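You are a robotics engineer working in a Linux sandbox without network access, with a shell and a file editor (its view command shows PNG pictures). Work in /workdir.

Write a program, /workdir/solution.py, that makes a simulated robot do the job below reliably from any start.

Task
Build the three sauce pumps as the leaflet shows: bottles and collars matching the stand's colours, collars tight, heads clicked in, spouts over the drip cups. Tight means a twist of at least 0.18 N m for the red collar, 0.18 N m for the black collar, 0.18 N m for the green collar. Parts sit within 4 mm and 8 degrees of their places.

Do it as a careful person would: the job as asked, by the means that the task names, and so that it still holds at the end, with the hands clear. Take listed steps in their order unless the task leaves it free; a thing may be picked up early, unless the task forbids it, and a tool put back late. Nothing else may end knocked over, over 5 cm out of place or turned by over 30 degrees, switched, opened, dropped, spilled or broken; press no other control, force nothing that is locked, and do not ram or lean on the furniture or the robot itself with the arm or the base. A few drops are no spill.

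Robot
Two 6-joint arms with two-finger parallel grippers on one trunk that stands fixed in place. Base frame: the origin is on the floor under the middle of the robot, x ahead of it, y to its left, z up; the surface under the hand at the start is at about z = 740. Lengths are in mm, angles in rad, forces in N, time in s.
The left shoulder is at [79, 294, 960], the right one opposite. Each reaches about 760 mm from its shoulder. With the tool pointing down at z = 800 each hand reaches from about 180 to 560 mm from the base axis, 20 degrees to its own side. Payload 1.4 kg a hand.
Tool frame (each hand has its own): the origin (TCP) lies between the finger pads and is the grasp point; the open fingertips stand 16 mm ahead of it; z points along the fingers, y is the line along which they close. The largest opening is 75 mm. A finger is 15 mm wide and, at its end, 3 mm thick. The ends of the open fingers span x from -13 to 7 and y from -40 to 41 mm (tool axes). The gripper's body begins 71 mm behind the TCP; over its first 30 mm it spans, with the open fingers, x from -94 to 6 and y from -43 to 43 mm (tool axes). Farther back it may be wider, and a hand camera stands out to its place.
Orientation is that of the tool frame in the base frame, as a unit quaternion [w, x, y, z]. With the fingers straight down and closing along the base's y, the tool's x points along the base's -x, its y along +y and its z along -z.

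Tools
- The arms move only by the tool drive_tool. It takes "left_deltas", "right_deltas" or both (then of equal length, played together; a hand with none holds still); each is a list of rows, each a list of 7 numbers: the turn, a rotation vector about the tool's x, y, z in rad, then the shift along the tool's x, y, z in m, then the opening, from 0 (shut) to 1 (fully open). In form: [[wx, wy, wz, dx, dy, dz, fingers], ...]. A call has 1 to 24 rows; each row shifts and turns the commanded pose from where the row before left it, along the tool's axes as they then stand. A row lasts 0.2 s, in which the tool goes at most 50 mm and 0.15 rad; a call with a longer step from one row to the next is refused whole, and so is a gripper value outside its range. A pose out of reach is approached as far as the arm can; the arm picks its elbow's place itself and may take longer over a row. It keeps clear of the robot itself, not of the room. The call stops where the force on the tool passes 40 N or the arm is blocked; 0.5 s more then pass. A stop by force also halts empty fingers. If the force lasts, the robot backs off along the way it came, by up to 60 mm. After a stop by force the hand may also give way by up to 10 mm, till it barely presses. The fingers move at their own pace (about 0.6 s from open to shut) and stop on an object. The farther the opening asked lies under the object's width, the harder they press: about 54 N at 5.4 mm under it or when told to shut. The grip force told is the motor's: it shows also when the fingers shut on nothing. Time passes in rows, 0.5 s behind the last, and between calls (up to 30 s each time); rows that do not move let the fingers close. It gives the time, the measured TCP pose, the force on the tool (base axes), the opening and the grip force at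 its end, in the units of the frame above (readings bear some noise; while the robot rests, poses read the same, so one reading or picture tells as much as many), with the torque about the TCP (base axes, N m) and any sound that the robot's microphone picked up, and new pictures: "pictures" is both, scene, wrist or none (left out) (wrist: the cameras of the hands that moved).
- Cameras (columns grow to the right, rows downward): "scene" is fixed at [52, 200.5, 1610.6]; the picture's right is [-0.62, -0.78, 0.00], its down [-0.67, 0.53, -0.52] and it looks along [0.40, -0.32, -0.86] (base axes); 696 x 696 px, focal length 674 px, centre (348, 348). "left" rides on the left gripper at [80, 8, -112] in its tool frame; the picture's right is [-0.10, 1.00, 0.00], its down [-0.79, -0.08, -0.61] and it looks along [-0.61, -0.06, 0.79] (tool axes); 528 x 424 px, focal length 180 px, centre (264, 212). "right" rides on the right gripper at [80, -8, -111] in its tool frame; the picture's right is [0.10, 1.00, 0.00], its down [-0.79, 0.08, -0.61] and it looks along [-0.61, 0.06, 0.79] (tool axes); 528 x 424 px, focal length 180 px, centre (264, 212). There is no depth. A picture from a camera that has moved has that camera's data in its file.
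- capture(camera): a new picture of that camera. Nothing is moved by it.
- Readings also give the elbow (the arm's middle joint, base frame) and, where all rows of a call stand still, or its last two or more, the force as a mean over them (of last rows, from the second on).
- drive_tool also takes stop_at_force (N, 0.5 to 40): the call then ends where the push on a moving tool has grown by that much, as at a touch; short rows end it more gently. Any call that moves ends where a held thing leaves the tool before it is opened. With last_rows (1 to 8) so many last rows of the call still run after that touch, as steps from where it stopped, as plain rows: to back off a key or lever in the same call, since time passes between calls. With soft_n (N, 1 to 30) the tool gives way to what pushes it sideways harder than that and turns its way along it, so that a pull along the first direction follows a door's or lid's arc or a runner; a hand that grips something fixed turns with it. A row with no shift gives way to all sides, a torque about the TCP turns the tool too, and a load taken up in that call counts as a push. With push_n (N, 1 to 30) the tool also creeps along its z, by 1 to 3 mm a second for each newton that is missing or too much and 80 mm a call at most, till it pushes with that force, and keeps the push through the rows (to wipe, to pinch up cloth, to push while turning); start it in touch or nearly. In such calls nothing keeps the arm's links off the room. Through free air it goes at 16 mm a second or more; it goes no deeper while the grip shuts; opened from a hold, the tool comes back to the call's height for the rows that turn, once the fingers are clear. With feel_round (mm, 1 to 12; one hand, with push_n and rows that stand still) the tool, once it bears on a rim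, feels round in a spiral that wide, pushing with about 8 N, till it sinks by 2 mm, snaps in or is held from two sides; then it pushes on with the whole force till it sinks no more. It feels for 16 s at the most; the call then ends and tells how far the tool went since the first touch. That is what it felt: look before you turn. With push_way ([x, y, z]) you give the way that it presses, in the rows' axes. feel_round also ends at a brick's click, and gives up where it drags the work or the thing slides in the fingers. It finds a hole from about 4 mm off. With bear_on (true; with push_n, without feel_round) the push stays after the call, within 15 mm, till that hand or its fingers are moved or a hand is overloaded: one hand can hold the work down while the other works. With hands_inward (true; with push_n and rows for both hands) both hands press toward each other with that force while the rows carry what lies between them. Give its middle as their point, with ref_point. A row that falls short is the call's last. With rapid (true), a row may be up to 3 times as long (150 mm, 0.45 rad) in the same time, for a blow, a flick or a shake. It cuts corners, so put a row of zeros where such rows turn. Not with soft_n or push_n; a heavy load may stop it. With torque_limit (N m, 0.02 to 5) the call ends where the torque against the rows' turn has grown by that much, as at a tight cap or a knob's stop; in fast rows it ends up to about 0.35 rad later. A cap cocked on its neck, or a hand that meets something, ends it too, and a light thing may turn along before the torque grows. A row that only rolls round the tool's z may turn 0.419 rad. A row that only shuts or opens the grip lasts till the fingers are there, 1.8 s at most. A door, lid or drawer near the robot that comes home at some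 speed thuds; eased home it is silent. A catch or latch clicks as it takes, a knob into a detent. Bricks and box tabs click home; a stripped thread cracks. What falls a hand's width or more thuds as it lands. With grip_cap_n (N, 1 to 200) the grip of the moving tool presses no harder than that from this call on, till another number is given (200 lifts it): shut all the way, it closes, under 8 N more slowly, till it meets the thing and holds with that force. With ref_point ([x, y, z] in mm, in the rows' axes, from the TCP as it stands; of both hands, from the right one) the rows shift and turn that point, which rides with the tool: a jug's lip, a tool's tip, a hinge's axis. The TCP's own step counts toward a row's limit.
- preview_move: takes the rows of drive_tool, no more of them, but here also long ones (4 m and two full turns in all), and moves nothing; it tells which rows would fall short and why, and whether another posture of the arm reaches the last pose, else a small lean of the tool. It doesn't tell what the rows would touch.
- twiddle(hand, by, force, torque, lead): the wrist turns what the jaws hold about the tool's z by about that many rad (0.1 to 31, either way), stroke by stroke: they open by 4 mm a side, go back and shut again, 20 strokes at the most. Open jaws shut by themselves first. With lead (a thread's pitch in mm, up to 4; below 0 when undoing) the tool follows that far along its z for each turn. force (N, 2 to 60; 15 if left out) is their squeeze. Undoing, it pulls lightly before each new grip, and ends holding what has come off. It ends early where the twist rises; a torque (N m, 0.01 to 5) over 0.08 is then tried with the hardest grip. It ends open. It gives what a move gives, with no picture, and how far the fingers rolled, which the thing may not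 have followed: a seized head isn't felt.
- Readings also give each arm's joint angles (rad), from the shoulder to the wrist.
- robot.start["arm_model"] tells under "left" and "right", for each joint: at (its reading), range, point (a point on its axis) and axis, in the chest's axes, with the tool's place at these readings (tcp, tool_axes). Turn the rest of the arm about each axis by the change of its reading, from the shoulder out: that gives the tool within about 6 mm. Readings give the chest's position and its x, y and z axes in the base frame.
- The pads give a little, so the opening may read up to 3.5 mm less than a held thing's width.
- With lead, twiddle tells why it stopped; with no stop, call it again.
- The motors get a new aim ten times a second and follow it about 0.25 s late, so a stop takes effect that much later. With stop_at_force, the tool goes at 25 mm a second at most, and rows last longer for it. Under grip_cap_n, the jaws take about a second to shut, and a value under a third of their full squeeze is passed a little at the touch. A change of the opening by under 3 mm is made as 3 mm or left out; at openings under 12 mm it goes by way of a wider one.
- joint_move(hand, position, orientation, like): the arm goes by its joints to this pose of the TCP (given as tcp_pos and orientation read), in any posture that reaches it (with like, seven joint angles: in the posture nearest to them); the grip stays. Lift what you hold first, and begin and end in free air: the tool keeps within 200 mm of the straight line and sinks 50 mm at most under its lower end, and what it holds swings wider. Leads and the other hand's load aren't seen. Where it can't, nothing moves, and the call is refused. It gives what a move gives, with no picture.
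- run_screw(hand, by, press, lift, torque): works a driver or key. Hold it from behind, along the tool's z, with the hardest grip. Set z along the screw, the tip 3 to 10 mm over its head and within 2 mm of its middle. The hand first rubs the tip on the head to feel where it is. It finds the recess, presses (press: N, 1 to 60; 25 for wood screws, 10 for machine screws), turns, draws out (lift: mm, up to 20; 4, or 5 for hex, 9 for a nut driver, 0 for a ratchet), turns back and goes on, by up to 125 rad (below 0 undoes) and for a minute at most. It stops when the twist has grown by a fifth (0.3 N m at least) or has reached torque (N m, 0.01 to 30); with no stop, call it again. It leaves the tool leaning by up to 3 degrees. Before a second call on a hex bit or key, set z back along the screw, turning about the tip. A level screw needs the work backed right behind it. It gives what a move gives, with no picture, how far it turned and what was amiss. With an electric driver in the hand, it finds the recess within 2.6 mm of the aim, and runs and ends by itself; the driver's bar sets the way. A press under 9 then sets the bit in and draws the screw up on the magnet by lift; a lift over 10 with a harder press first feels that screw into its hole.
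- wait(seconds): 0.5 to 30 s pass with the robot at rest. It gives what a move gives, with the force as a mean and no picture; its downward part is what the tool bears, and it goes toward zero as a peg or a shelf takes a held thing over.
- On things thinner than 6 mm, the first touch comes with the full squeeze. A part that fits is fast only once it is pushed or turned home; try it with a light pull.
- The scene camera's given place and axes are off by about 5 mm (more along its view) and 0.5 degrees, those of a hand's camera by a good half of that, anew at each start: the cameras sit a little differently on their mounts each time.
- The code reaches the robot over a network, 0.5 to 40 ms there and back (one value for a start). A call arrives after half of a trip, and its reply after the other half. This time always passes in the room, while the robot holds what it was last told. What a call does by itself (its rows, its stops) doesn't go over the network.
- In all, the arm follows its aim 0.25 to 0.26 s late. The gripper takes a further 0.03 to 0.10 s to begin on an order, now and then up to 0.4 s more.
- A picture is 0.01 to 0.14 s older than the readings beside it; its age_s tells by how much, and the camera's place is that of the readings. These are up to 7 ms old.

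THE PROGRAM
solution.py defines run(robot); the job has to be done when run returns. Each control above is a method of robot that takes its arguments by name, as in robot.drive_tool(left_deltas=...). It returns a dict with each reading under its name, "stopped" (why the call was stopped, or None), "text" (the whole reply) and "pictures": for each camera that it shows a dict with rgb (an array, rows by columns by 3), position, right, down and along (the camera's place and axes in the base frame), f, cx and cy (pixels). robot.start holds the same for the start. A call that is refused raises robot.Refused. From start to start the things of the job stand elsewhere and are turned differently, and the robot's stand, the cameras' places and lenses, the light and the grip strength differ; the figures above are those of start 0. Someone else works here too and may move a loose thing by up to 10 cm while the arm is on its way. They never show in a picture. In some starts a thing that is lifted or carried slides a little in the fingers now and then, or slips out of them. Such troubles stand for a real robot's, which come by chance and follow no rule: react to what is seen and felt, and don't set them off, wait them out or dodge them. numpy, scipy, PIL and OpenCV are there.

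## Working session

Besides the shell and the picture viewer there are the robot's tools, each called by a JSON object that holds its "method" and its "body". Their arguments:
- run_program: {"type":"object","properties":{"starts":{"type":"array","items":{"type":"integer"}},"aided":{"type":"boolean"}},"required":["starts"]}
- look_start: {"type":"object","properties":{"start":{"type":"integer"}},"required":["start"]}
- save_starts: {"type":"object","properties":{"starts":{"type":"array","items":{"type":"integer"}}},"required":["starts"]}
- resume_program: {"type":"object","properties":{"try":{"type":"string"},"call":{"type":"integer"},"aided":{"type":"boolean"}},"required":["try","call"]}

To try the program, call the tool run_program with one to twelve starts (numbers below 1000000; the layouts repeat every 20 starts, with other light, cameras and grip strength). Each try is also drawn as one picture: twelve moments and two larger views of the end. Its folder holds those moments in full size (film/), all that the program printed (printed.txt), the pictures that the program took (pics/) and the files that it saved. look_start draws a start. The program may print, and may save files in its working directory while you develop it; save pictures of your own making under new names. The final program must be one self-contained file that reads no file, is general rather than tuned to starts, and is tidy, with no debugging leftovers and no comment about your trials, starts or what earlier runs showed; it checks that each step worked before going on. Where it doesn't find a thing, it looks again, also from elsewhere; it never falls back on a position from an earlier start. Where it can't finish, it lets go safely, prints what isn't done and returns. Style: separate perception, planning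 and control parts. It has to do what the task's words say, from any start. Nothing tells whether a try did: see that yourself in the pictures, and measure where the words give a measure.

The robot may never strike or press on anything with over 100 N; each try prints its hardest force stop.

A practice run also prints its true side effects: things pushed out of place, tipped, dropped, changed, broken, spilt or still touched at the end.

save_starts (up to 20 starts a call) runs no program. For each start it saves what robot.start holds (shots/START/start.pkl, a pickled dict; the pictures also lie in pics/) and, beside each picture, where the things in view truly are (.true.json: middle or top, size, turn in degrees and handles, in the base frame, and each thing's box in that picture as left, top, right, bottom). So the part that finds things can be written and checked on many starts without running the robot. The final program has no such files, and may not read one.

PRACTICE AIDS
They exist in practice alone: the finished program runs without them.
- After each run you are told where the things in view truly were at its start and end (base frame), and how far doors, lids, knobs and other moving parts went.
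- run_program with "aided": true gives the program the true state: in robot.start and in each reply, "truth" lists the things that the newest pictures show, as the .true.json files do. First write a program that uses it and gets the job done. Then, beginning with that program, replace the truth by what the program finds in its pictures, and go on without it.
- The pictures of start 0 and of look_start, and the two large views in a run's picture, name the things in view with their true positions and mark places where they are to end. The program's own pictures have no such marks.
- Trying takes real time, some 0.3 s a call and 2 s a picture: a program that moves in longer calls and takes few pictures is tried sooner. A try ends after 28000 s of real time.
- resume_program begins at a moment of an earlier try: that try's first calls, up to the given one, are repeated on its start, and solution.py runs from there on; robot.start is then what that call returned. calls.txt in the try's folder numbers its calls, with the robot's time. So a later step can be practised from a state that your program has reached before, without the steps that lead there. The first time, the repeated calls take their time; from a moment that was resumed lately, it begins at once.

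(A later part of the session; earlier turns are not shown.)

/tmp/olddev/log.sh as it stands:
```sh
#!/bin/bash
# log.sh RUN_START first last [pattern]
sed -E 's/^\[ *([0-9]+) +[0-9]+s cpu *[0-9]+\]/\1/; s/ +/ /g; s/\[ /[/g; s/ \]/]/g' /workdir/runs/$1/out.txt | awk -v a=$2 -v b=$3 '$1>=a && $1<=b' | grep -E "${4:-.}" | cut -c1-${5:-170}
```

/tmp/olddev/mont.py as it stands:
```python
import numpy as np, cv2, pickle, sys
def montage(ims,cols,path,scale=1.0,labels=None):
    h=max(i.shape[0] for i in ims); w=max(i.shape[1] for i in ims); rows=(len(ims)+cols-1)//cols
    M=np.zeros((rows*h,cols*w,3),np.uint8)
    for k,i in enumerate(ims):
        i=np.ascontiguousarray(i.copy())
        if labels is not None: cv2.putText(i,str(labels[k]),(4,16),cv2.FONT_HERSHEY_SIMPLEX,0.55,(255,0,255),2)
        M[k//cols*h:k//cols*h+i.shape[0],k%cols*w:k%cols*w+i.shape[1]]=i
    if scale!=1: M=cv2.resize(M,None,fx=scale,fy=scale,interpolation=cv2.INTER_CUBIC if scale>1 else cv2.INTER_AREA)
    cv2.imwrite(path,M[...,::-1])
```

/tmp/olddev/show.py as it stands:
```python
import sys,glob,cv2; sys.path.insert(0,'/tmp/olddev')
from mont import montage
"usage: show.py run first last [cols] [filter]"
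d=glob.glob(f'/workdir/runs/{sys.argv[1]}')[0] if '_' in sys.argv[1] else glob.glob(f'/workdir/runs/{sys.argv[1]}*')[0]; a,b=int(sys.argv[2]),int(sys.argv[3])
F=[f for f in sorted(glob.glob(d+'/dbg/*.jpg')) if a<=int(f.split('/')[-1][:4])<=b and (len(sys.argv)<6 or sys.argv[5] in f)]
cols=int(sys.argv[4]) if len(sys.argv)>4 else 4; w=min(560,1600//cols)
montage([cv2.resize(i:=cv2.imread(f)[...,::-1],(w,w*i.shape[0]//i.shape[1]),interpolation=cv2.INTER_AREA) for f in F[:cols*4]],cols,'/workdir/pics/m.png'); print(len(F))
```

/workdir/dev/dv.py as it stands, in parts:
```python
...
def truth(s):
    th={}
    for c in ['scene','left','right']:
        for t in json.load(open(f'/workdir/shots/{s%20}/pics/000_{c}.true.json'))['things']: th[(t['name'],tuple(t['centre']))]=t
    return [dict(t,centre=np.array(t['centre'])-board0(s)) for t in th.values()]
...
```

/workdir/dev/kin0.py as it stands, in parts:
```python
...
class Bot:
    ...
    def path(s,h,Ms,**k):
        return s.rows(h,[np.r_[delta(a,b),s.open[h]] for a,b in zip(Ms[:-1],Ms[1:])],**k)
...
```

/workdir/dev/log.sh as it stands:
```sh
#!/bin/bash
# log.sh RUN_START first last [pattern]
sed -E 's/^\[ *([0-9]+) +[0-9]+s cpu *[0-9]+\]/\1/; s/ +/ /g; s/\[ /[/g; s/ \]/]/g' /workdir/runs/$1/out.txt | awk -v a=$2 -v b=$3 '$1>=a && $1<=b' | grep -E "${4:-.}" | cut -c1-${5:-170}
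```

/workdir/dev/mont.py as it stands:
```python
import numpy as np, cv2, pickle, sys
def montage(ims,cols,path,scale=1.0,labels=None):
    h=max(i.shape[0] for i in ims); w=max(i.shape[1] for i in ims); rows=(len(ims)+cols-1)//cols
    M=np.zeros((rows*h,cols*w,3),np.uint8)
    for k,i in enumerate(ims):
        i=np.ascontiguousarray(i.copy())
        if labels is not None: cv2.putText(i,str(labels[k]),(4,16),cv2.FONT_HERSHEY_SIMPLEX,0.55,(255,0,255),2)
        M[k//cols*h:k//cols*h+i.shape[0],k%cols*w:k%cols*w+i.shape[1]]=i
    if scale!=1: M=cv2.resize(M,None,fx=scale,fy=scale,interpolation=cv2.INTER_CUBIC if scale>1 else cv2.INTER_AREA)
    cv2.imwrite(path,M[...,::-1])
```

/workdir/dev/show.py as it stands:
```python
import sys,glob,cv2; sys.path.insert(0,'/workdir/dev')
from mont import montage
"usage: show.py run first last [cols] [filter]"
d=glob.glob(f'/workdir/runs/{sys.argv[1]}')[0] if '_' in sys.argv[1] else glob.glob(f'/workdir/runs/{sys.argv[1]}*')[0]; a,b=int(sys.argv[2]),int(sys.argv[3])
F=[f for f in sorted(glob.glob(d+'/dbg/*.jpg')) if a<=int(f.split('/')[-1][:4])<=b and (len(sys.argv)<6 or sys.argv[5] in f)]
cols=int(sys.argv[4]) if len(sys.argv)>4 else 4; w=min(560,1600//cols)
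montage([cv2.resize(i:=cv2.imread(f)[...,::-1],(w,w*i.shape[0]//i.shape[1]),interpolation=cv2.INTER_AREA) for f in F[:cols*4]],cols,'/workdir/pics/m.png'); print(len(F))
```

View /workdir/runs/044_start77/film.png

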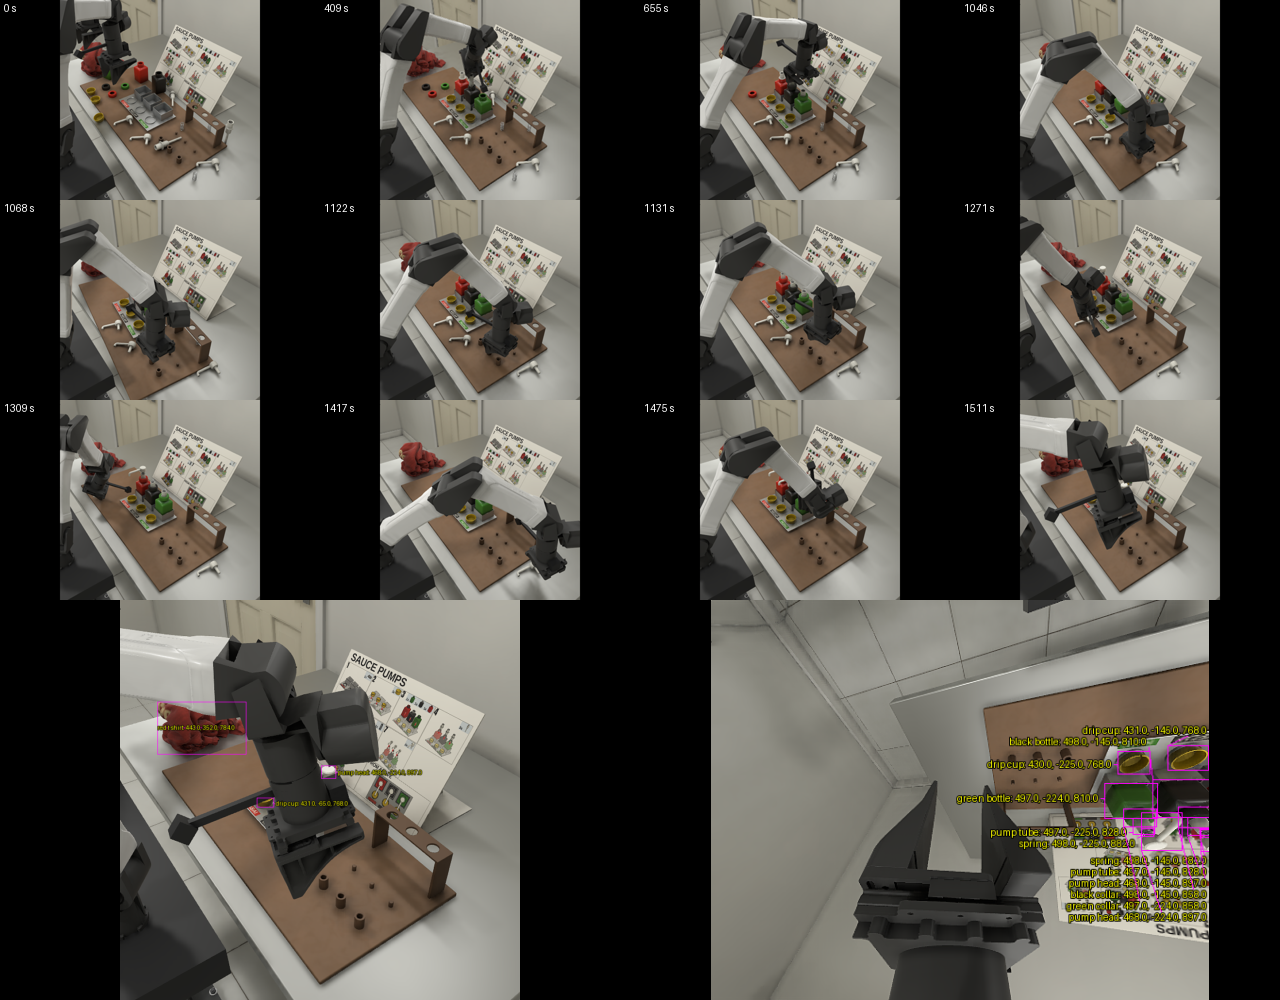

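```bash
cd /workdir; dev/log.sh 044_start77 1250 1260 'head|sits' 200; echo; dev/log.sh 044_start60 945 1046 'TASK|PLAN|refit|truth|in hand|slip|ENTERED|DOWN|sits|shut|SETB|at grip|rim|head|STROKE|found|struck|SEARCH|track' 190
```

```text
1252 head [0.04 -0.27 0.36 -0.05 -0.57 0.06] heading 179.94 104 0.7 | true-est [12.45 16.8 -0.15] tilt 2 (est 0) yaw -144.0 age 9
1257 sits? drip cup [0.34 -0.13 0.] 132.14 130 0.68 free 0.72 [0.28 -0.12 -0. 0.04 0.09 -0.14] | true-est [0.66 -4.87 0.5] tilt 0 (est 0) yaw 173.0 age 0
1257 sits? drip cup [-0.34 -0.11 0.] 144.43 134 0.69 free 0.73 [1.31 0.84 0. -0.34 0.44 0.21] | true-est [2.34 -4.89 0.5] tilt 0 (est 0) yaw 26.0 age 0
1257 sits? drip cup [0.21 -0.43 0.] 132.45 124 0.68 free 0.72 [0.54 1.51 0. -0.51 0.17 0.01] | true-est [1.79 -4.57 0.5] tilt 0 (est 0) yaw 88.0 age 0
1257 head [-0.65 0.52 -0.27 -0.01 -0.38 -0.44] heading 177.71 181 0.75 | true-est [1.41 -4.76 -0.15] tilt 0 (est 0) yaw -93.0 age 0
1257 head [-0.93 -0.16 0.14 0.09 -0.23 -0.36] heading 179.57 162 0.71 | true-est [0.96 -5.2 -0.15] tilt 0 (est 0) yaw -91.0 age 0
1257 head [0.69 0.19 -0.12 0.16 -0.43 -0.25] heading 179.82 143 0.71 | true-est [12.63 16.78 -0.15] tilt 2 (est 0) yaw -144.0 age 14

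945 head [-1.16 0.1 -0.2 0.41 -0.07 1.26] heading 124.52 58 0.7 | true-est [1.2 -3.19 -0.15] tilt 3 (est 0) yaw -146.0 age 0
947 head [-0.18 -0.66 0.04 -0.01 0.18 1.39] heading 124.56 56 0.54 | true-est [1.12 -3.24 -0.15] tilt 3 (est 0) yaw -146.0 age 0
949 shut 26.6 28.0 43.3
950 head [0.12 -0.25 -0.07 0.13 0.01 1.93] heading 124.49 43 0.58 | true-est [2.13 -3.23 0.85] tilt 2 (est 0) yaw -146.0 age 0
952 head [0.74 0.94 -1. 0.09 0.25 1.19] heading 179.0 42 0.54 | true-est [1.48 -2.73 0.85] tilt 2 (est 0) yaw -91.0 age 0
959 track tube [0.74 -0.16 -0.41] 137 0.56
959 head [-0.34 0.44 0.67 -0.2 -0.17 -0.45] heading 179.67 110 0.64 | true-est [0.74 -3.08 -0.15] tilt 0 (est 0) yaw -91.0 age 0
959 TASK head green place
959 PLAN take head [-113.04 -209.1 9.78] 9.44 r(-80,-223,26 w28 tilt22) r(43,-75,163 w28 tilt90)
963 refit head [0.03 -0.15 -0.21 0.17 0.12 0.07] 139 0.46
963 truth | true-est [-0.14 -31.02 0.15] tilt 90 (est 90) yaw -178.0 age 0
966 refit head [0.07 -0.01 -0.73 0.62 -0.82 -0.07] 63 0.37
966 at grip [0.34 0.27 -0.43 -0.04 -1.8 -0.2] [1.3 -0.2 0.9]
969 shut 26.6 28.0 42.2
972 slip? 59 0.17 59 0.22 3.72
972 PLAN leave head [-112.84 -209.92 51.86] 6.47 r(43,-75,161 w28 tilt90)
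974 slip? 59 0.21 61 0.27 2.58
985 ENTERED 19.56 of 22.9 from [-0.26 0.11 4.28] | true-est [-0.44 -4.72 51.38] tilt 173 (est 0) yaw -169.0 age 1
986 DOWN 25.14 of 22.9
992 track tube [-0.51 -0.01 -0.2] 88 0.47
992 head [1.78 -1.64 58.68 -0.18 -0.1 -0.03] heading -21.27 30 0.16 | true-est [2.13 -3.3 56.85] tilt 173 (est 0) yaw -169.0 age 8
996 track tube [0.59 0.12 -0.35] 132 0.61
996 head [4.92 -0.44 116.28 0.16 -0.96 -1.01] heading 36.42 85 0.15 | true-est [1.53 -3.42 56.85] tilt 173 (est 0) yaw -169.0 age 12
996 SETBACK the head does not sit right [59.47 -107.58 147.15]
1009 SEARCHED [59.47 -107.58 147.15] missing
1009 TASK head green fasten
1009 STROKE right [-100.05 -35. 20.]
1012 head [-3.67 3.76 -48.53 0.3 0.07 0.16] heading -128.41 58 0.22 | true-est [1.53 -3.42 56.85] tilt 173 (est 0) yaw -169.0 age 28
1014 head [-0.59 6.78 -43.75 0.51 -0.01 0.21] heading -123.64 45 0.23 | true-est [1.53 -3.42 56.85] tilt 173 (est 0) yaw -169.0 age 30
1016 shut 0.0 28.0 0.0
1016 SETBACK the fingers have missed the head [53. -83.84 167.15]
1035 SEARCHED [53. -83.84 167.15] missing
1035 TASK head green fasten
1035 STROKE right [-100.05 -35. 20.]
1038 head [-1.41 2.9 -46.42 0.24 0.07 -0.01] heading -126.34 53 0.22 | true-est [1.53 -3.42 56.85] tilt 173 (est 0) yaw -169.0 age 54
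1040 head [-3.07 2.82 -37.02 0.29 0.09 -0.11] heading -116.92 47 0.18 | true-est [1.53 -3.42 56.85] tilt 173 (est 0) yaw -169.0 age 56
1043 shut 0.0 28.0 41.3
1043 SETBACK the fingers have missed the head [53.43 -81.33 168.4]
```

```bash
cd /workdir; python dev/show.py 044_start60 975 1016 5
```

```text
9
```

View /workdir/pics/m.png

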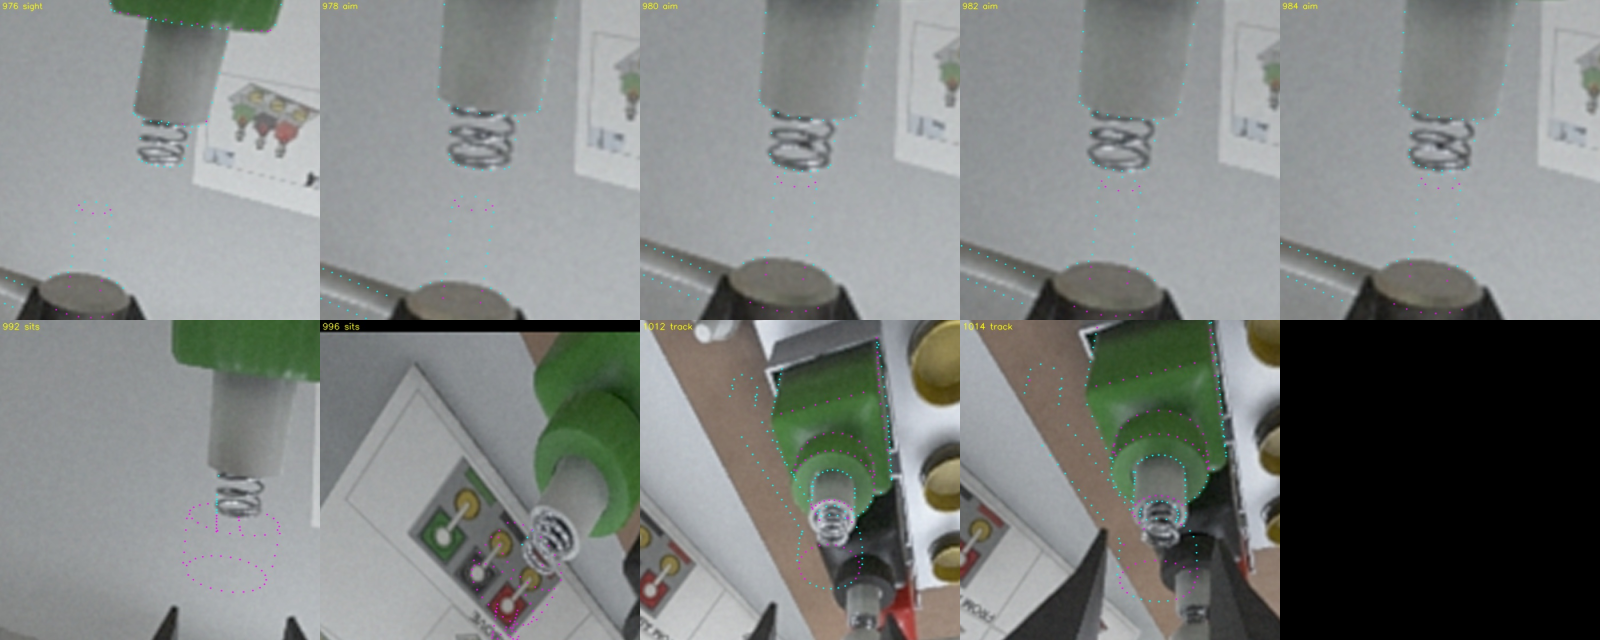

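```bash
cd /workdir; grep -a -E "found head" runs/044_start60/out.txt | cut -c1-200; dev/log.sh 044_start60 0 965 'refit head|spin|truth.*tilt 9' 160 | tail -20; cp pics/m.png pics/m_prev.png; python dev/show.py 044_start60 960 974 4 >/dev/null; cp pics/m.png pics/m2.png; cp pics/m_prev.png pics/m.png
```

```text
[  64    87s cpu  32]   found head [-107.46  -81.95    9.92] up 0.0 [23.65  7.84] | true-est [-0.54  0.95  0.08] tilt 90 (est 90) yaw 85.0 age 0
[  64    87s cpu  32]   found head [-113.04 -209.1     9.78] up 0.0 [13.92  4.21] | true-est [  0.04 -28.9    0.22] tilt 90 (est 90) yaw -178.0 age 0
[  64    87s cpu  32]   found head [ -68.62 -309.96   23.01] up 1.0 [21.72  7.82] | true-est [-44.38  71.96 -13.01] tilt 90 (est 0) yaw -178.0 age 0
68 truth | true-est [-0.66 0.51 0.16] tilt 90 (est 90) yaw -90.0 age 0
123 truth | true-est [0.01 -0.04 0.09] tilt 90 (est 90) yaw -90.0 age 0
742 truth | true-est [-0.08 0.57 0.4] tilt 90 (est 90) yaw -114.0 age 0
866 spin 50.53 11.6
866 refit head [-2.85 -1.87 -0.77 -0.28 -0.94 -0.75] 113 0.75
866 truth | true-est [-44.1 70.89 -12.27] tilt 90 (est 4) yaw -178.0 age 0
869 refit head [0.36 0.08 0.48 -0.19 0.68 0.14] 57 0.54
917 spin 71.46 70.86
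917 refit head [-0.21 0.04 -0.55 -0.05 -0.27 -0.14] 141 0.81
917 truth | true-est [0.51 -1.78 0.22] tilt 90 (est 90) yaw 84.0 age 0
920 refit head [-0.03 0.02 -0.13 -0.23 0.01 -0.07] 63 0.62
963 spin 22.08 22.49
963 refit head [0.03 -0.15 -0.21 0.17 0.12 0.07] 139 0.46
963 truth | true-est [-0.14 -31.02 0.15] tilt 90 (est 90) yaw -178.0 age 0
```

```bash
cd /workdir; dev/log.sh 044_start67 405 620 'TASK|PLAN|refit black|truth|in hand|slip|ENTERED|DOWN|sits|shut|SETB|at grip|found|struck|SEARCH|dead|flip' 170 | grep -v -E "drip|bottle|tube" | head -70
```

```text
411 sits? green collar [-0.17 -0.06 0.] 106.57 57 0.56 free 0.78 [6.47 -1.41 -0.01 0.09 2.08 -2.95] | true-est [-1.23 -1.26 0.] tilt 0 (est 0) yaw -109.0 age 0
411 TASK collar black place
411 PLAN take black collar [-147.05 25.21 7.31] 0.95 r(-147,24,19 w41 tilt0) r(58,-0,126 w41 tilt0)
415 flip 0.62 0.82
415 refit black collar [-24.59 -177.84 -3.37 0.16 -0.48 -1.08] 56 0.82
415 truth | true-est [-0.11 0.28 1.77] tilt 0 (est 178) yaw -112.0 age 0
415 PLAN take black collar [-146.89 24.72 6.23] 11.24 r(-148,25,18 w41 tilt6)
420 flip 0.77 0.65
420 refit black collar [-0.78 -0.7 -0.03 0.05 0.27 -0.05] 114 0.77
420 truth | true-est [-0.17 0. 1.82] tilt 0 (est 178) yaw -112.0 age 0
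423 refit black collar [-1.51 0.58 -0.01 -0.45 0.24 1.64] 60 0.54
423 at grip [-1.61 0.74 0.32 -0.21 1.38 1.88] [0.5 -1.2 1.9]
426 shut 41.5 41.0 42.1
427 in hand black collar [0.12 0.14 -0.01 -0.44 -0.28 -0.25]
429 slip? 43 0.48 44 0.49 0.61
429 PLAN leave black collar [-147.02 25.37 49.84] 1000.0
429 SETBACK no way for the black collar None
429 TASK collar black place
429 PLAN leave black collar [-147.02 25.37 49.84] 1000.0
429 SETBACK no way for the black collar None
429 TASK collar red place
429 PLAN leave black collar [-147.02 25.37 49.84] 1000.0
429 SETBACK no way for the black collar None
429 PLAN leave black collar [-147.02 25.37 49.84] 1000.0
429 SETBACK no way for the black collar None
429 PLAN leave black collar [-147.02 25.37 49.84] 1000.0
429 SETBACK no way for the black collar None
436 SETBACK the black collar was put down short of its place [-147.11 26.9 7.53]
453 flip 0.61 0.66
453 refit black collar [53.68 -165.79 0.27 1.01 -1.03 -0.05] 281 0.66
453 SEARCHED [-147.11 26.9 7.53] missing
453 TASK collar red place
453 PLAN take red collar [-147.52 205.17 8.01] 0.82 r(-147,206,20 w41 tilt10) r(56,82,127 w41 tilt10)
457 flip 0.9 0.69
457 truth | true-est [-0.3 -0.3 0.26] tilt 0 (est 0) yaw 42.0 age 0
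460 at grip [1.96 -0.77 0.27 0.12 0.34 -2.6] [-0.3 -0.2 0.9]
463 shut 40.6 41.0 41.6
464 in hand red collar [-0. 0.01 -0. -0.15 -0.05 -0.1]
466 slip? 45 0.72 44 0.75 0.56
466 PLAN leave red collar [-146.32 205.76 49.38] 0.06 r(57,81,125 w42 tilt11)
468 slip? 37 0.6 37 0.7 1.42
481 ENTERED 9.49 of 16.9 from [2.04 1.69 7.16] | true-est [0.2 -1.92 17.59] tilt 2 (est 1) yaw 108.0 age 2
482 DOWN 18.48 of 16.9
488 sits? red collar [0.03 -0.47 0.] 131.51 65 0.69 free 0.73 [-0.07 0.84 -0.01 -0.15 -0.02 -0.19] | true-est [-0.35 -1.6 0.78] tilt 0 (est 0) yaw 109.0 age 0
488 TASK collar red fasten
503 shut 40.6 41.0 41.0
515 shut 40.7 41.0 42.4
527 shut 40.9 41.0 41.6
539 shut 40.9 41.0 41.8
557 sits? red collar [-0.4 -0.21 0.] 130.66 57 0.65 free 0.73 [2.83 -0.74 -0. 0.12 0.76 -0.93] | true-est [0.22 -0.31 0.] tilt 0 (est 0) yaw -82.0 age 0
557 TASK collar black place
557 PLAN take black collar [-146.09 25.87 7.49] 0.88 r(-147,25,19 w41 tilt0) r(58,-0,126 w41 tilt0)
561 flip 0.11 0.12
561 refit black collar [0.02 -0.04 -0.03 -0.88 1.11 0.43] 102 0.11
561 SETBACK the black collar is not where it was [-146.09 25.87 7.49]
574 found black collar [-291.17 88.41 10.28] up -0.0 [10.89 3.1] | true-est [145.17 -62.41 -2.28] tilt 0 (est 90) yaw -112.0 age 17
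574 SEARCHED [-146.09 25.87 7.49] missing
574 TASK collar black place
574 SETBACK no black collar can be taken [-291.17 88.41 10.28]
589 SEARCHED [-291.17 88.41 10.28] missing black collar
589 TASK collar black place
```

```bash
cd /workdir; dev/log.sh 044_start71 575 745 'TASK|PLAN|refit .*collar|truth|in hand|slip|ENTERED|DOWN|sits|shut|SETB|at grip|found|struck|SEARCH|dead' 170 | head -70; grep -a "found .*collar" runs/044_start71/out.txt | cut -c1-190
```

```text
581 sits? red collar [-0.09 -0.16 0.] 83.69 30 0.73 free 0.79 [0.05 2.9 -0. -0.07 -1.44 1.54] | true-est [-0.59 0.91 0.] tilt 0 (est 0) yaw -126.0 age 0
581 TASK collar black place
581 PLAN take black collar [-122.79 -159.69 7.62] 1.03 r(-122,-160,19 w41 tilt10) r(57,-3,127 w41 tilt10)
586 refit black collar [-177.79 23.1 -8.55 0.98 -0.78 -2.76] 62 0.64
586 truth | true-est [-1.19 0.46 3.14] tilt 0 (est 175) yaw 28.0 age 0
586 PLAN take black collar [-121.81 -160.46 4.86] 15.59 r(-122,-159,17 w41 tilt22)
590 refit black collar [2.86 -1.05 0.28 -0.33 0.05 0.72] 87 0.56
590 truth | true-est [-0.85 0.41 2.42] tilt 0 (est 173) yaw 28.0 age 0
593 refit black collar [0.08 0.32 0.02 -0.67 0.38 -0.91] 33 0.19
593 at grip [-0.17 -0.15 -0.41 -0.01 0.01 -0.14] [-0.4 4.6 4.7]
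595 shut 40.8 41.0 39.5
596 in hand black collar [-0.05 -0.02 -0.02 -0.36 -0.31 -0.22]
598 slip? 57 0.44 60 0.57 8.65
598 PLAN leave black collar [-123.13 -162.19 48.11] 1000.0
598 SETBACK no way for the black collar None
598 TASK collar black place
598 PLAN leave black collar [-123.13 -162.19 48.11] 1000.0
598 SETBACK no way for the black collar None
598 TASK collar green fasten
613 shut 41.0 41.0 40.4
625 shut 40.8 41.0 39.8
637 shut 40.6 41.0 39.9
649 shut 40.6 41.0 40.4
667 sits? green collar [0.13 0.34 0.] -45.62 34 0.37 free 0.54 [5.09 -2.89 -0.08 1. 0.04 1.54] | true-est [-2.99 -0.71 6.] tilt 0 (est 0) yaw 77.0 age 81
667 TASK collar black place
667 SETBACK no black collar can be taken [59.07 -83.88 109.13]
683 refit black collar [1.71 -2.8 1.94 -4.77 0.66 -6.] 107 0.18
683 struck out black collar [59.07 -83.88 109.13]
683 SEARCHED [59.07 -83.88 109.13] missing black collar
683 TASK collar black place
721 SEARCHED None missing black collar
721 SETBACK no collar is to be seen None
721 TASK collar black place
[  54    90s cpu  20]   found red collar [  4.08 240.78   8.85] up 1.0 [24.66  8.63] | true-est [-0.08  0.22 -0.85] tilt 0 (est 0) yaw -147.0 age 0
[  54    90s cpu  22]   found black collar [147.41  51.98   7.59] up 1.0 [20.46  6.84] | true-est [-0.41  0.02  0.41] tilt 0 (est 0) yaw 116.0 age 0
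[  54    90s cpu  23]   found green collar [120.89 289.31   9.2 ] up 1.0 [22.08  8.13] 
[ 756  1063s cpu 151]   found black collar [-123.14 -161.53    7.52] up 1.0 [18.87  5.28] | true-est [0.14 0.53 0.48] tilt 0 (est 0) yaw 27.0 age 0
```

```bash
cd /workdir; cat dev/show.py | head -20; python - <<'E'
import sys; sys.path[:0]=['/workdir/dev']
import glob,cv2,numpy as np
from mont import montage
F=[]
for run,cs in (('044_start67',(415,420,423,561)),('044_start71',(586,590,593))):
    for c in cs: F+=sorted(glob.glob(f'/workdir/runs/{run}/dbg/{c:04d}_*refit*'))[:1]
ims=[cv2.resize(cv2.imread(f),(400,400)) for f in F]; ims+=[ims[0]*0]*(8-len(ims))
cv2.imwrite('/workdir/pics/m.png',np.vstack([np.hstack(ims[:4]),np.hstack(ims[4:8])]))
from dv import truth
print([sorted(x['tilt'] for x in truth(s) if 'collar' in x['name']) for s in range(20)])
print([sorted(x['tilt'] for x in truth(s) if 'cup' in x['name']) for s in range(20)])
E
dev/log.sh 044_start67 557 562 '.' 170
```

```text
import sys,glob,cv2; sys.path.insert(0,'/workdir/dev')
from mont import montage
"usage: show.py run first last [cols] [filter]"
d=glob.glob(f'/workdir/runs/{sys.argv[1]}')[0] if '_' in sys.argv[1] else glob.glob(f'/workdir/runs/{sys.argv[1]}*')[0]; a,b=int(sys.argv[2]),int(sys.argv[3])
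F=[f for f in sorted(glob.glob(d+'/dbg/*.jpg')) if a<=int(f.split('/')[-1][:4])<=b and (len(sys.argv)<6 or sys.argv[5] in f)]
cols=int(sys.argv[4]) if len(sys.argv)>4 else 4; w=min(560,1600//cols)
montage([cv2.resize(i:=cv2.imread(f)[...,::-1],(w,w*i.shape[0]//i.shape[1]),interpolation=cv2.INTER_AREA) for f in F[:cols*4]],cols,'/workdir/pics/m.png'); print(len(F))
[[0, 0], [0, 0], [0, 0], [0, 18], [0, 0], [0, 0], [0, 20], [0, 0], [0, 0], [0, 0], [0, 0], [0, 0], [0, 0], [0, 0], [0, 0], [0, 0], [0, 0], [0, 0, 0], [0, 0], [0, 0]]
[[0, 0, 23], [0, 25, 33], [0, 18, 33], [0, 0, 0], [0, 0, 28], [0, 0, 0], [0, 0, 0], [0, 0, 18], [0, 0, 32], [0, 0, 0], [0, 19, 27], [0, 0, 0], [0, 0, 20], [0, 21, 28], [0, 0, 0], [0, 0, 0], [0, 0, 0], [0, 0, 14], [0, 0, 20], [0, 0, 0]]
557 track red collar [-1.14 -2.55 -0.28] 179 0.62
557 seated red collar [-0.4 -0.21 -0.45] 57 0.65
557 sits? red collar [-0.4 -0.21 0.] 130.66 57 0.65 free 0.73 [2.83 -0.74 -0. 0.12 0.76 -0.93] | true-est [0.22 -0.31 0.] tilt 0 (est 0) yaw -82.0 age 0
557 TASK collar black place
557 PLAN take black collar [-146.09 25.87 7.49] 0.88 r(-147,25,19 w41 tilt0) r(58,-0,126 w41 tilt0)
561 look r 221 0.63 [-0.06 -0. -0.03 -0.88 -1.12 -0.44]
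561 flip 0.11 0.12
561 refit black collar [0.02 -0.04 -0.03 -0.88 1.11 0.43] 102 0.11
561 SETBACK the black collar is not where it was [-146.09 25.87 7.49]
```

View /workdir/pics/m.png

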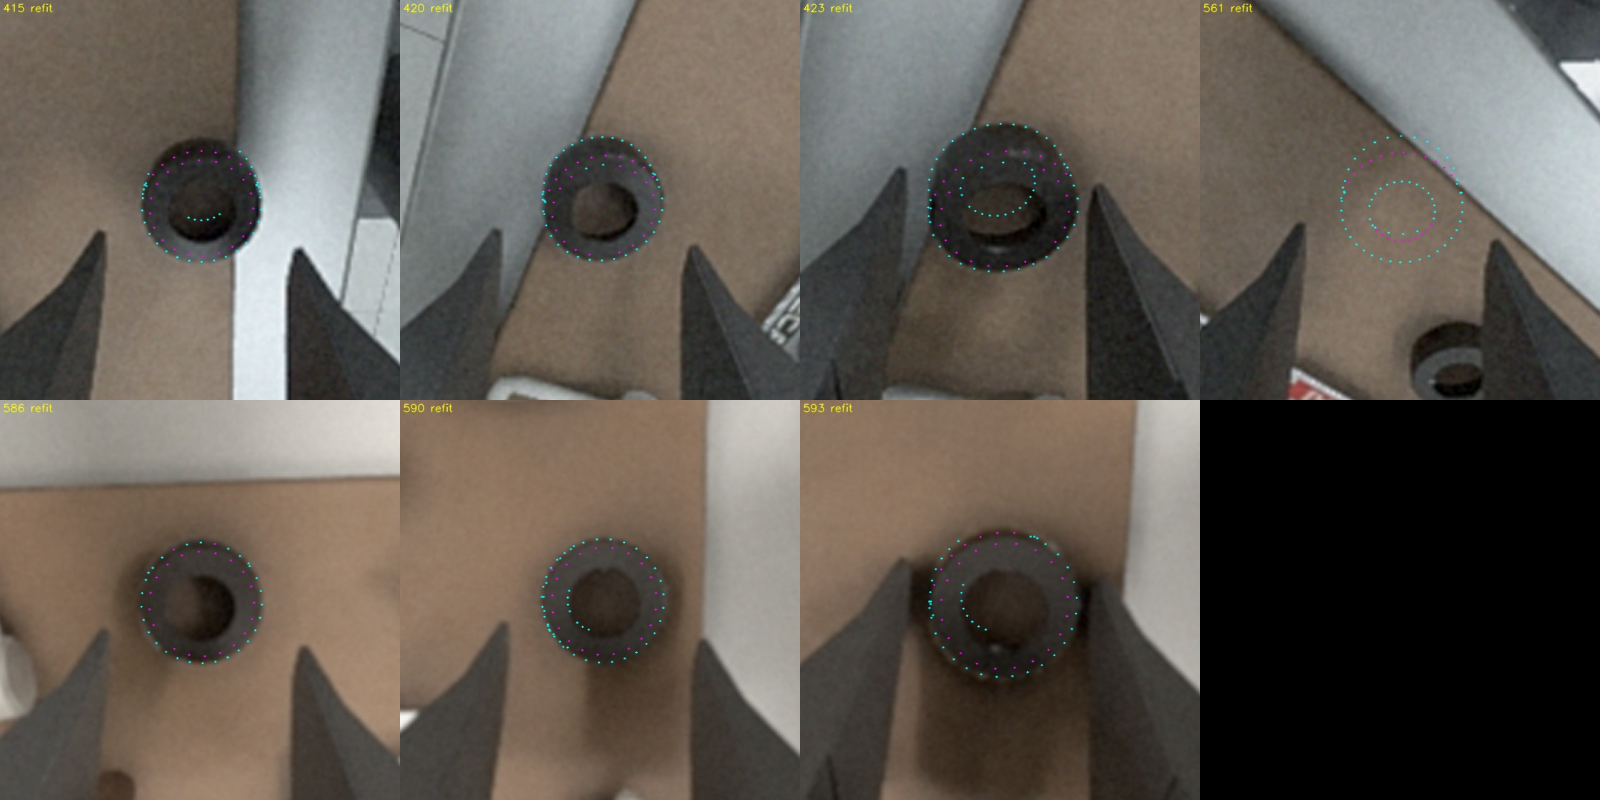

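```bash
cd /workdir; grep -a "found spring" runs/044_start68/out.txt | cut -c1-190; dev/log.sh 044_start68 55 130 'TASK|PLAN|refit spring|truth|in hand|slip|shut|SETB|at grip|found|struck|SEARCH|dead|room|tow' 170;  dev/log.sh 044_start68 960 1060 'TASK|PLAN|refit spring|truth|in hand|slip|shut|SETB|at grip|found|struck|SEARCH|dead|room|tow' 170; python dev/show.py 044_start68 90 120 4 refit
```

```text
[  59    82s cpu  34]   found spring [ -84.83 -124.21   17.76] up 1.0 [24.39  7.6 ] | true-est [-0.17  0.21  0.24] tilt 0 (est 0) yaw 25.0 age 0
[  59    82s cpu  34]   found spring [  61.84 -409.21    7.48] up 1.0 [20.8  6. ] | true-est [-0.84  0.21  0.52] tilt 0 (est 0) yaw 138.0 age 0
[  59    82s cpu  34]   found spring [176.48 -75.79   6.64] up 0.0 [14.03  4.84] | true-est [ 1.52  1.79 -3.64] tilt 70 (est 90) yaw 139.0 age 0
[ 120   205s cpu  57]   found spring [177.81 -76.06  -2.82] up -0.0 [21.59  7.44] | true-est [ 1.19  0.06 -0.18] tilt 90 (est 90) yaw 92.0 age 0
[1014  1292s cpu 157]   found spring [178.39 -75.94  -3.53] up 0.0 [21.91  7.33] | true-est [ 0.61 -0.06  0.53] tilt 90 (est 90) yaw 92.0 age 0
[1057  1404s cpu 192]   found spring [177.9  -76.08  -2.92] up -0.0 [21.99  7.18] | true-est [ 1.1   0.08 -0.08] tilt 90 (est 90) yaw 92.0 age 0
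59 found green bottle [193.66 316.03 41.78] up 1.0 [17.25 5.69] | true-est [-0.66 -0.03 0.22] tilt 0 (est 0) yaw 1.0 age 0
59 found red bottle [7.73 296.62 51.76] up 1.0 [22.7 7.25] | true-est [0.27 0.38 0.24] tilt 0 (est 0) yaw -103.0 age 0
59 found black bottle [111.07 221.9 51.72] up 1.0 [20.6 6.77] | true-est [-0.07 0.1 0.28] tilt 0 (est 0) yaw 72.0 age 0
59 found racked [125. -310. 66.22] 0.64
59 found drip cup [-124.86 59.96 9.8] up 1.0 [22.69 7.17] | true-est [-0.14 0.04 0.2] tilt 0 (est 0) yaw -90.0 age 0
59 found drip cup [-99.98 148.92 9.78] up 1.0 [23.29 7.6] | true-est [-0.02 0.08 0.22] tilt 0 (est 0) yaw -19.0 age 0
59 found drip cup [-164.95 230.21 6.81] up 0.88 [19.39 6.82] | true-est [-0.05 -0.21 1.19] tilt 32 (est 29) yaw -87.0 age 0
59 found red collar [-141.18 295. 8.28] up 1.0 [23.28 8.68] | true-est [0.18 0. -0.28] tilt 0 (est 0) yaw -10.0 age 0
59 found black collar [-26. 166.94 7.74] up 1.0 [21.16 6.62] | true-est [0. 0.06 0.26] tilt 0 (est 0) yaw 18.0 age 0
59 found green collar [-60.28 325.8 8.27] up 1.0 [22.09 8.26] 
59 found head [-106.49 -173.01 9.98] up -0.0 [24.48 8.29] | true-est [0.49 0.01 0.02] tilt 90 (est 90) yaw -23.0 age 0
59 found head [-98.5 -34.97 10.13] up 0.0 [23.64 7.9] | true-est [0.5 0.97 -0.13] tilt 90 (est 90) yaw 84.0 age 0
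59 found head [-69.46 -375.77 5.87] up 0.0 [20.96 6.97] | true-est [-36.54 202.77 4.13] tilt 90 (est 90) yaw -23.0 age 0
59 found tube [164.53 -167.87 6.08] up -0.0 [16.51 6.78] | true-est [-0.53 -0.13 -1.08] tilt 89 (est 90) yaw 27.0 age 0
59 found tube [175.11 -6.9 1.93] up 0.13 [15.52 6.6] | true-est [-1.11 -0.1 0.07] tilt 82 (est 83) yaw -25.0 age 0
59 found spring [-84.83 -124.21 17.76] up 1.0 [24.39 7.6] | true-est [-0.17 0.21 0.24] tilt 0 (est 0) yaw 25.0 age 0
59 found spring [61.84 -409.21 7.48] up 1.0 [20.8 6.] | true-est [-0.84 0.21 0.52] tilt 0 (est 0) yaw 138.0 age 0
59 found spring [176.48 -75.79 6.64] up 0.0 [14.03 4.84] | true-est [1.52 1.79 -3.64] tilt 70 (est 90) yaw 139.0 age 0
59 PLAN take tube [164.53 -167.87 6.08] 17.33 r(138,-120,17 w8 tilt38)
63 truth | true-est [0.98 1.13 -6.53] tilt 89 (est 83) yaw 27.0 age 0
63 room 0.34 -2.61
63 PLAN take tube [163.02 -169.13 11.53] 15.21 r(149,-146,21 w8 tilt14)
68 truth | true-est [-0.26 0.58 -1.84] tilt 89 (est 88) yaw 27.0 age 0
68 room 2.33 -1.98
68 PLAN take tube [164.26 -168.58 6.84] 17.22 r(140,-122,17 w8 tilt35)
73 truth | true-est [-0.36 0.51 -1.39] tilt 89 (est 88) yaw 27.0 age 0
73 room 0.87 0.22
76 at grip [-0.46 -0.2 0.29 2.18 -0.98 -0.12] [-8.2 0.4 3.3]
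79 shut 6.7 8.0 51.2
82 slip? 7 0.28 5 0.76 9.29
82 in hand tube [-0.01 0.07 -0.01 -0.93 -0.11 -0.57]
82 PLAN leave tube [166.29 -164.66 25.3] 2.39 r(-122,189,17 w8 tilt40)
84 slip? 6 0.59 6 0.66 1.23
93 PLAN take spring [176.48 -75.79 6.64] 8.76 r(159,-76,17 w14 tilt31) r(-92,-253,17 w14 tilt30)
97 refit spring [-0.22 1.73 -0.67 -0.25 1.08 -2.07] 53 0.35
97 truth | true-est [1.78 0.71 -7.56] tilt 90 (est 88) yaw 90.0 age 0
97 room 1.96 1.64
100 refit spring [0.07 -1.78 -2.79 -1.17 0.78 2.26] 37 0.39
100 at grip [-0.02 -1.99 -3.05 0.19 0.3 -1.91] [0.4 -0.2 4.4]
103 shut 0.0 13.7 44.0
103 SETBACK the fingers have missed the spring [161.67 -71.74 18.97]
120 found spring [177.81 -76.06 -2.82] up -0.0 [21.59 7.44] | true-est [1.19 0.06 -0.18] tilt 90 (est 90) yaw 92.0 age 0
120 SEARCHED [161.67 -71.74 18.97] missing
120 PLAN take spring [177.81 -76.06 -2.82] 1000.0
120 SETBACK no way for the spring None
120 PLAN take spring [177.81 -76.06 -2.82] 19.31 r(160,-77,10 w14 tilt31)
124 refit spring [-0.09 2.59 0.8 2.01 -0.05 -1.37] 43 0.68
124 truth | true-est [-0.82 0.11 1.19] tilt 90 (est 87) yaw 92.0 age 0
124 room 0.1 0.28
125 SETBACK out of reach None
126 TASK drip cup green place
126 PLAN take drip cup [-164.95 230.21 6.81] 0.44 r(-172,228,21 w45 tilt26) r(-13,-80,33 w45 tilt10)
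130 truth | true-est [-1.09 0.53 -0.56] tilt 25 (est 29) yaw -85.0 age 0
130 room 3.27 4.08
961 refit spring [0.01 -0.02 0. -2.18 0.39 -0.52] 63 0.77
961 SETBACK the spring does not go in None
962 TASK spring black place
962 PLAN take spring [-109.69 199.44 17.48] 2.03 r(-111,201,38 w14 tilt30) r(55,3,160 w14 tilt30)
966 refit spring [-0.02 0.03 -0. 0.03 0.5 0.54] 30 0.9
966 truth | true-est [0.66 -0.93 -0.02] tilt 0 (est 0) yaw -164.0 age 0
966 room 6.0 6.0
969 refit spring [-0.04 0.1 0. -0.39 -0.2 -0.07] 30 0.87
969 at grip [-0.3 0.19 -0.24 1.44 -2.37 1.48] [2.3 4.5 -0.8]
972 shut 13.0 13.7 17.4
973 in hand spring [-0.15 -0.42 -0.09 0.48 -0.08 0.33]
975 slip? 15 0.84 16 0.88 0.31
975 PLAN leave spring [-108.85 199.78 60.65] 1.25 r(54,3,160 w14 tilt31)
977 slip? 14 0.3 11 0.88 4.85
994 TASK spring green place
994 PLAN take spring [179.82 -76.11 -4.19] 18.56 r(165,-80,8 w14 tilt38)
998 refit spring [0.07 -1.81 -0.1 0.06 0.07 -0.15] 46 0.64
998 truth | true-est [-0.88 0.04 1.34] tilt 90 (est 89) yaw 92.0 age 0
998 room 0.5 -0.67
998 PLAN take spring [179.88 -76.04 -4.34] 1000.0
998 SETBACK no way for the spring None
999 TASK spring green place
999 SETBACK no spring can be taken [179.88 -76.04 -4.34]
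1014 found spring [178.39 -75.94 -3.53] up 0.0 [21.91 7.33] | true-est [0.61 -0.06 0.53] tilt 90 (est 90) yaw 92.0 age 0
1014 SEARCHED [179.88 -76.04 -4.34] missing
1014 TASK spring green place
1014 SETBACK no spring can be taken [178.39 -75.94 -3.53]
1028 refit spring [0.02 0.01 -0.01 -0.36 -0.21 0.57] 149 0.72
1028 SEARCHED [178.39 -75.94 -3.53] missing
1028 TASK spring green place
1028 PLAN take spring [178.03 -76.14 -2.96] 1000.0
1028 SETBACK no way for the spring None
1028 TASK spring green place
1028 SETBACK no spring can be taken [178.03 -76.14 -2.96]
1042 refit spring [-0. -0.01 -0.19 0.19 0.3 -0.17] 109 0.69
1042 SEARCHED [178.03 -76.14 -2.96] missing
1042 TASK spring green place
1042 SETBACK no spring can be taken [178.22 -75.84 -3.12]
1057 found spring [177.9 -76.08 -2.92] up -0.0 [21.99 7.18] | true-est [1.1 0.08 -0.08] tilt 90 (est 90) yaw 92.0 age 0
1057 SEARCHED [178.22 -75.84 -3.12] missing
1057 TASK spring green place
1057 PLAN take spring [177.9 -76.08 -2.92] 1000.0
1057 SETBACK no way for the spring None
1057 TASK head red place
1057 PLAN take head [-106.78 -172.81 9.92] 4.71 r(-142,-172,25 w28 tilt36) r(51,69,163 w28 tilt60)
4
```

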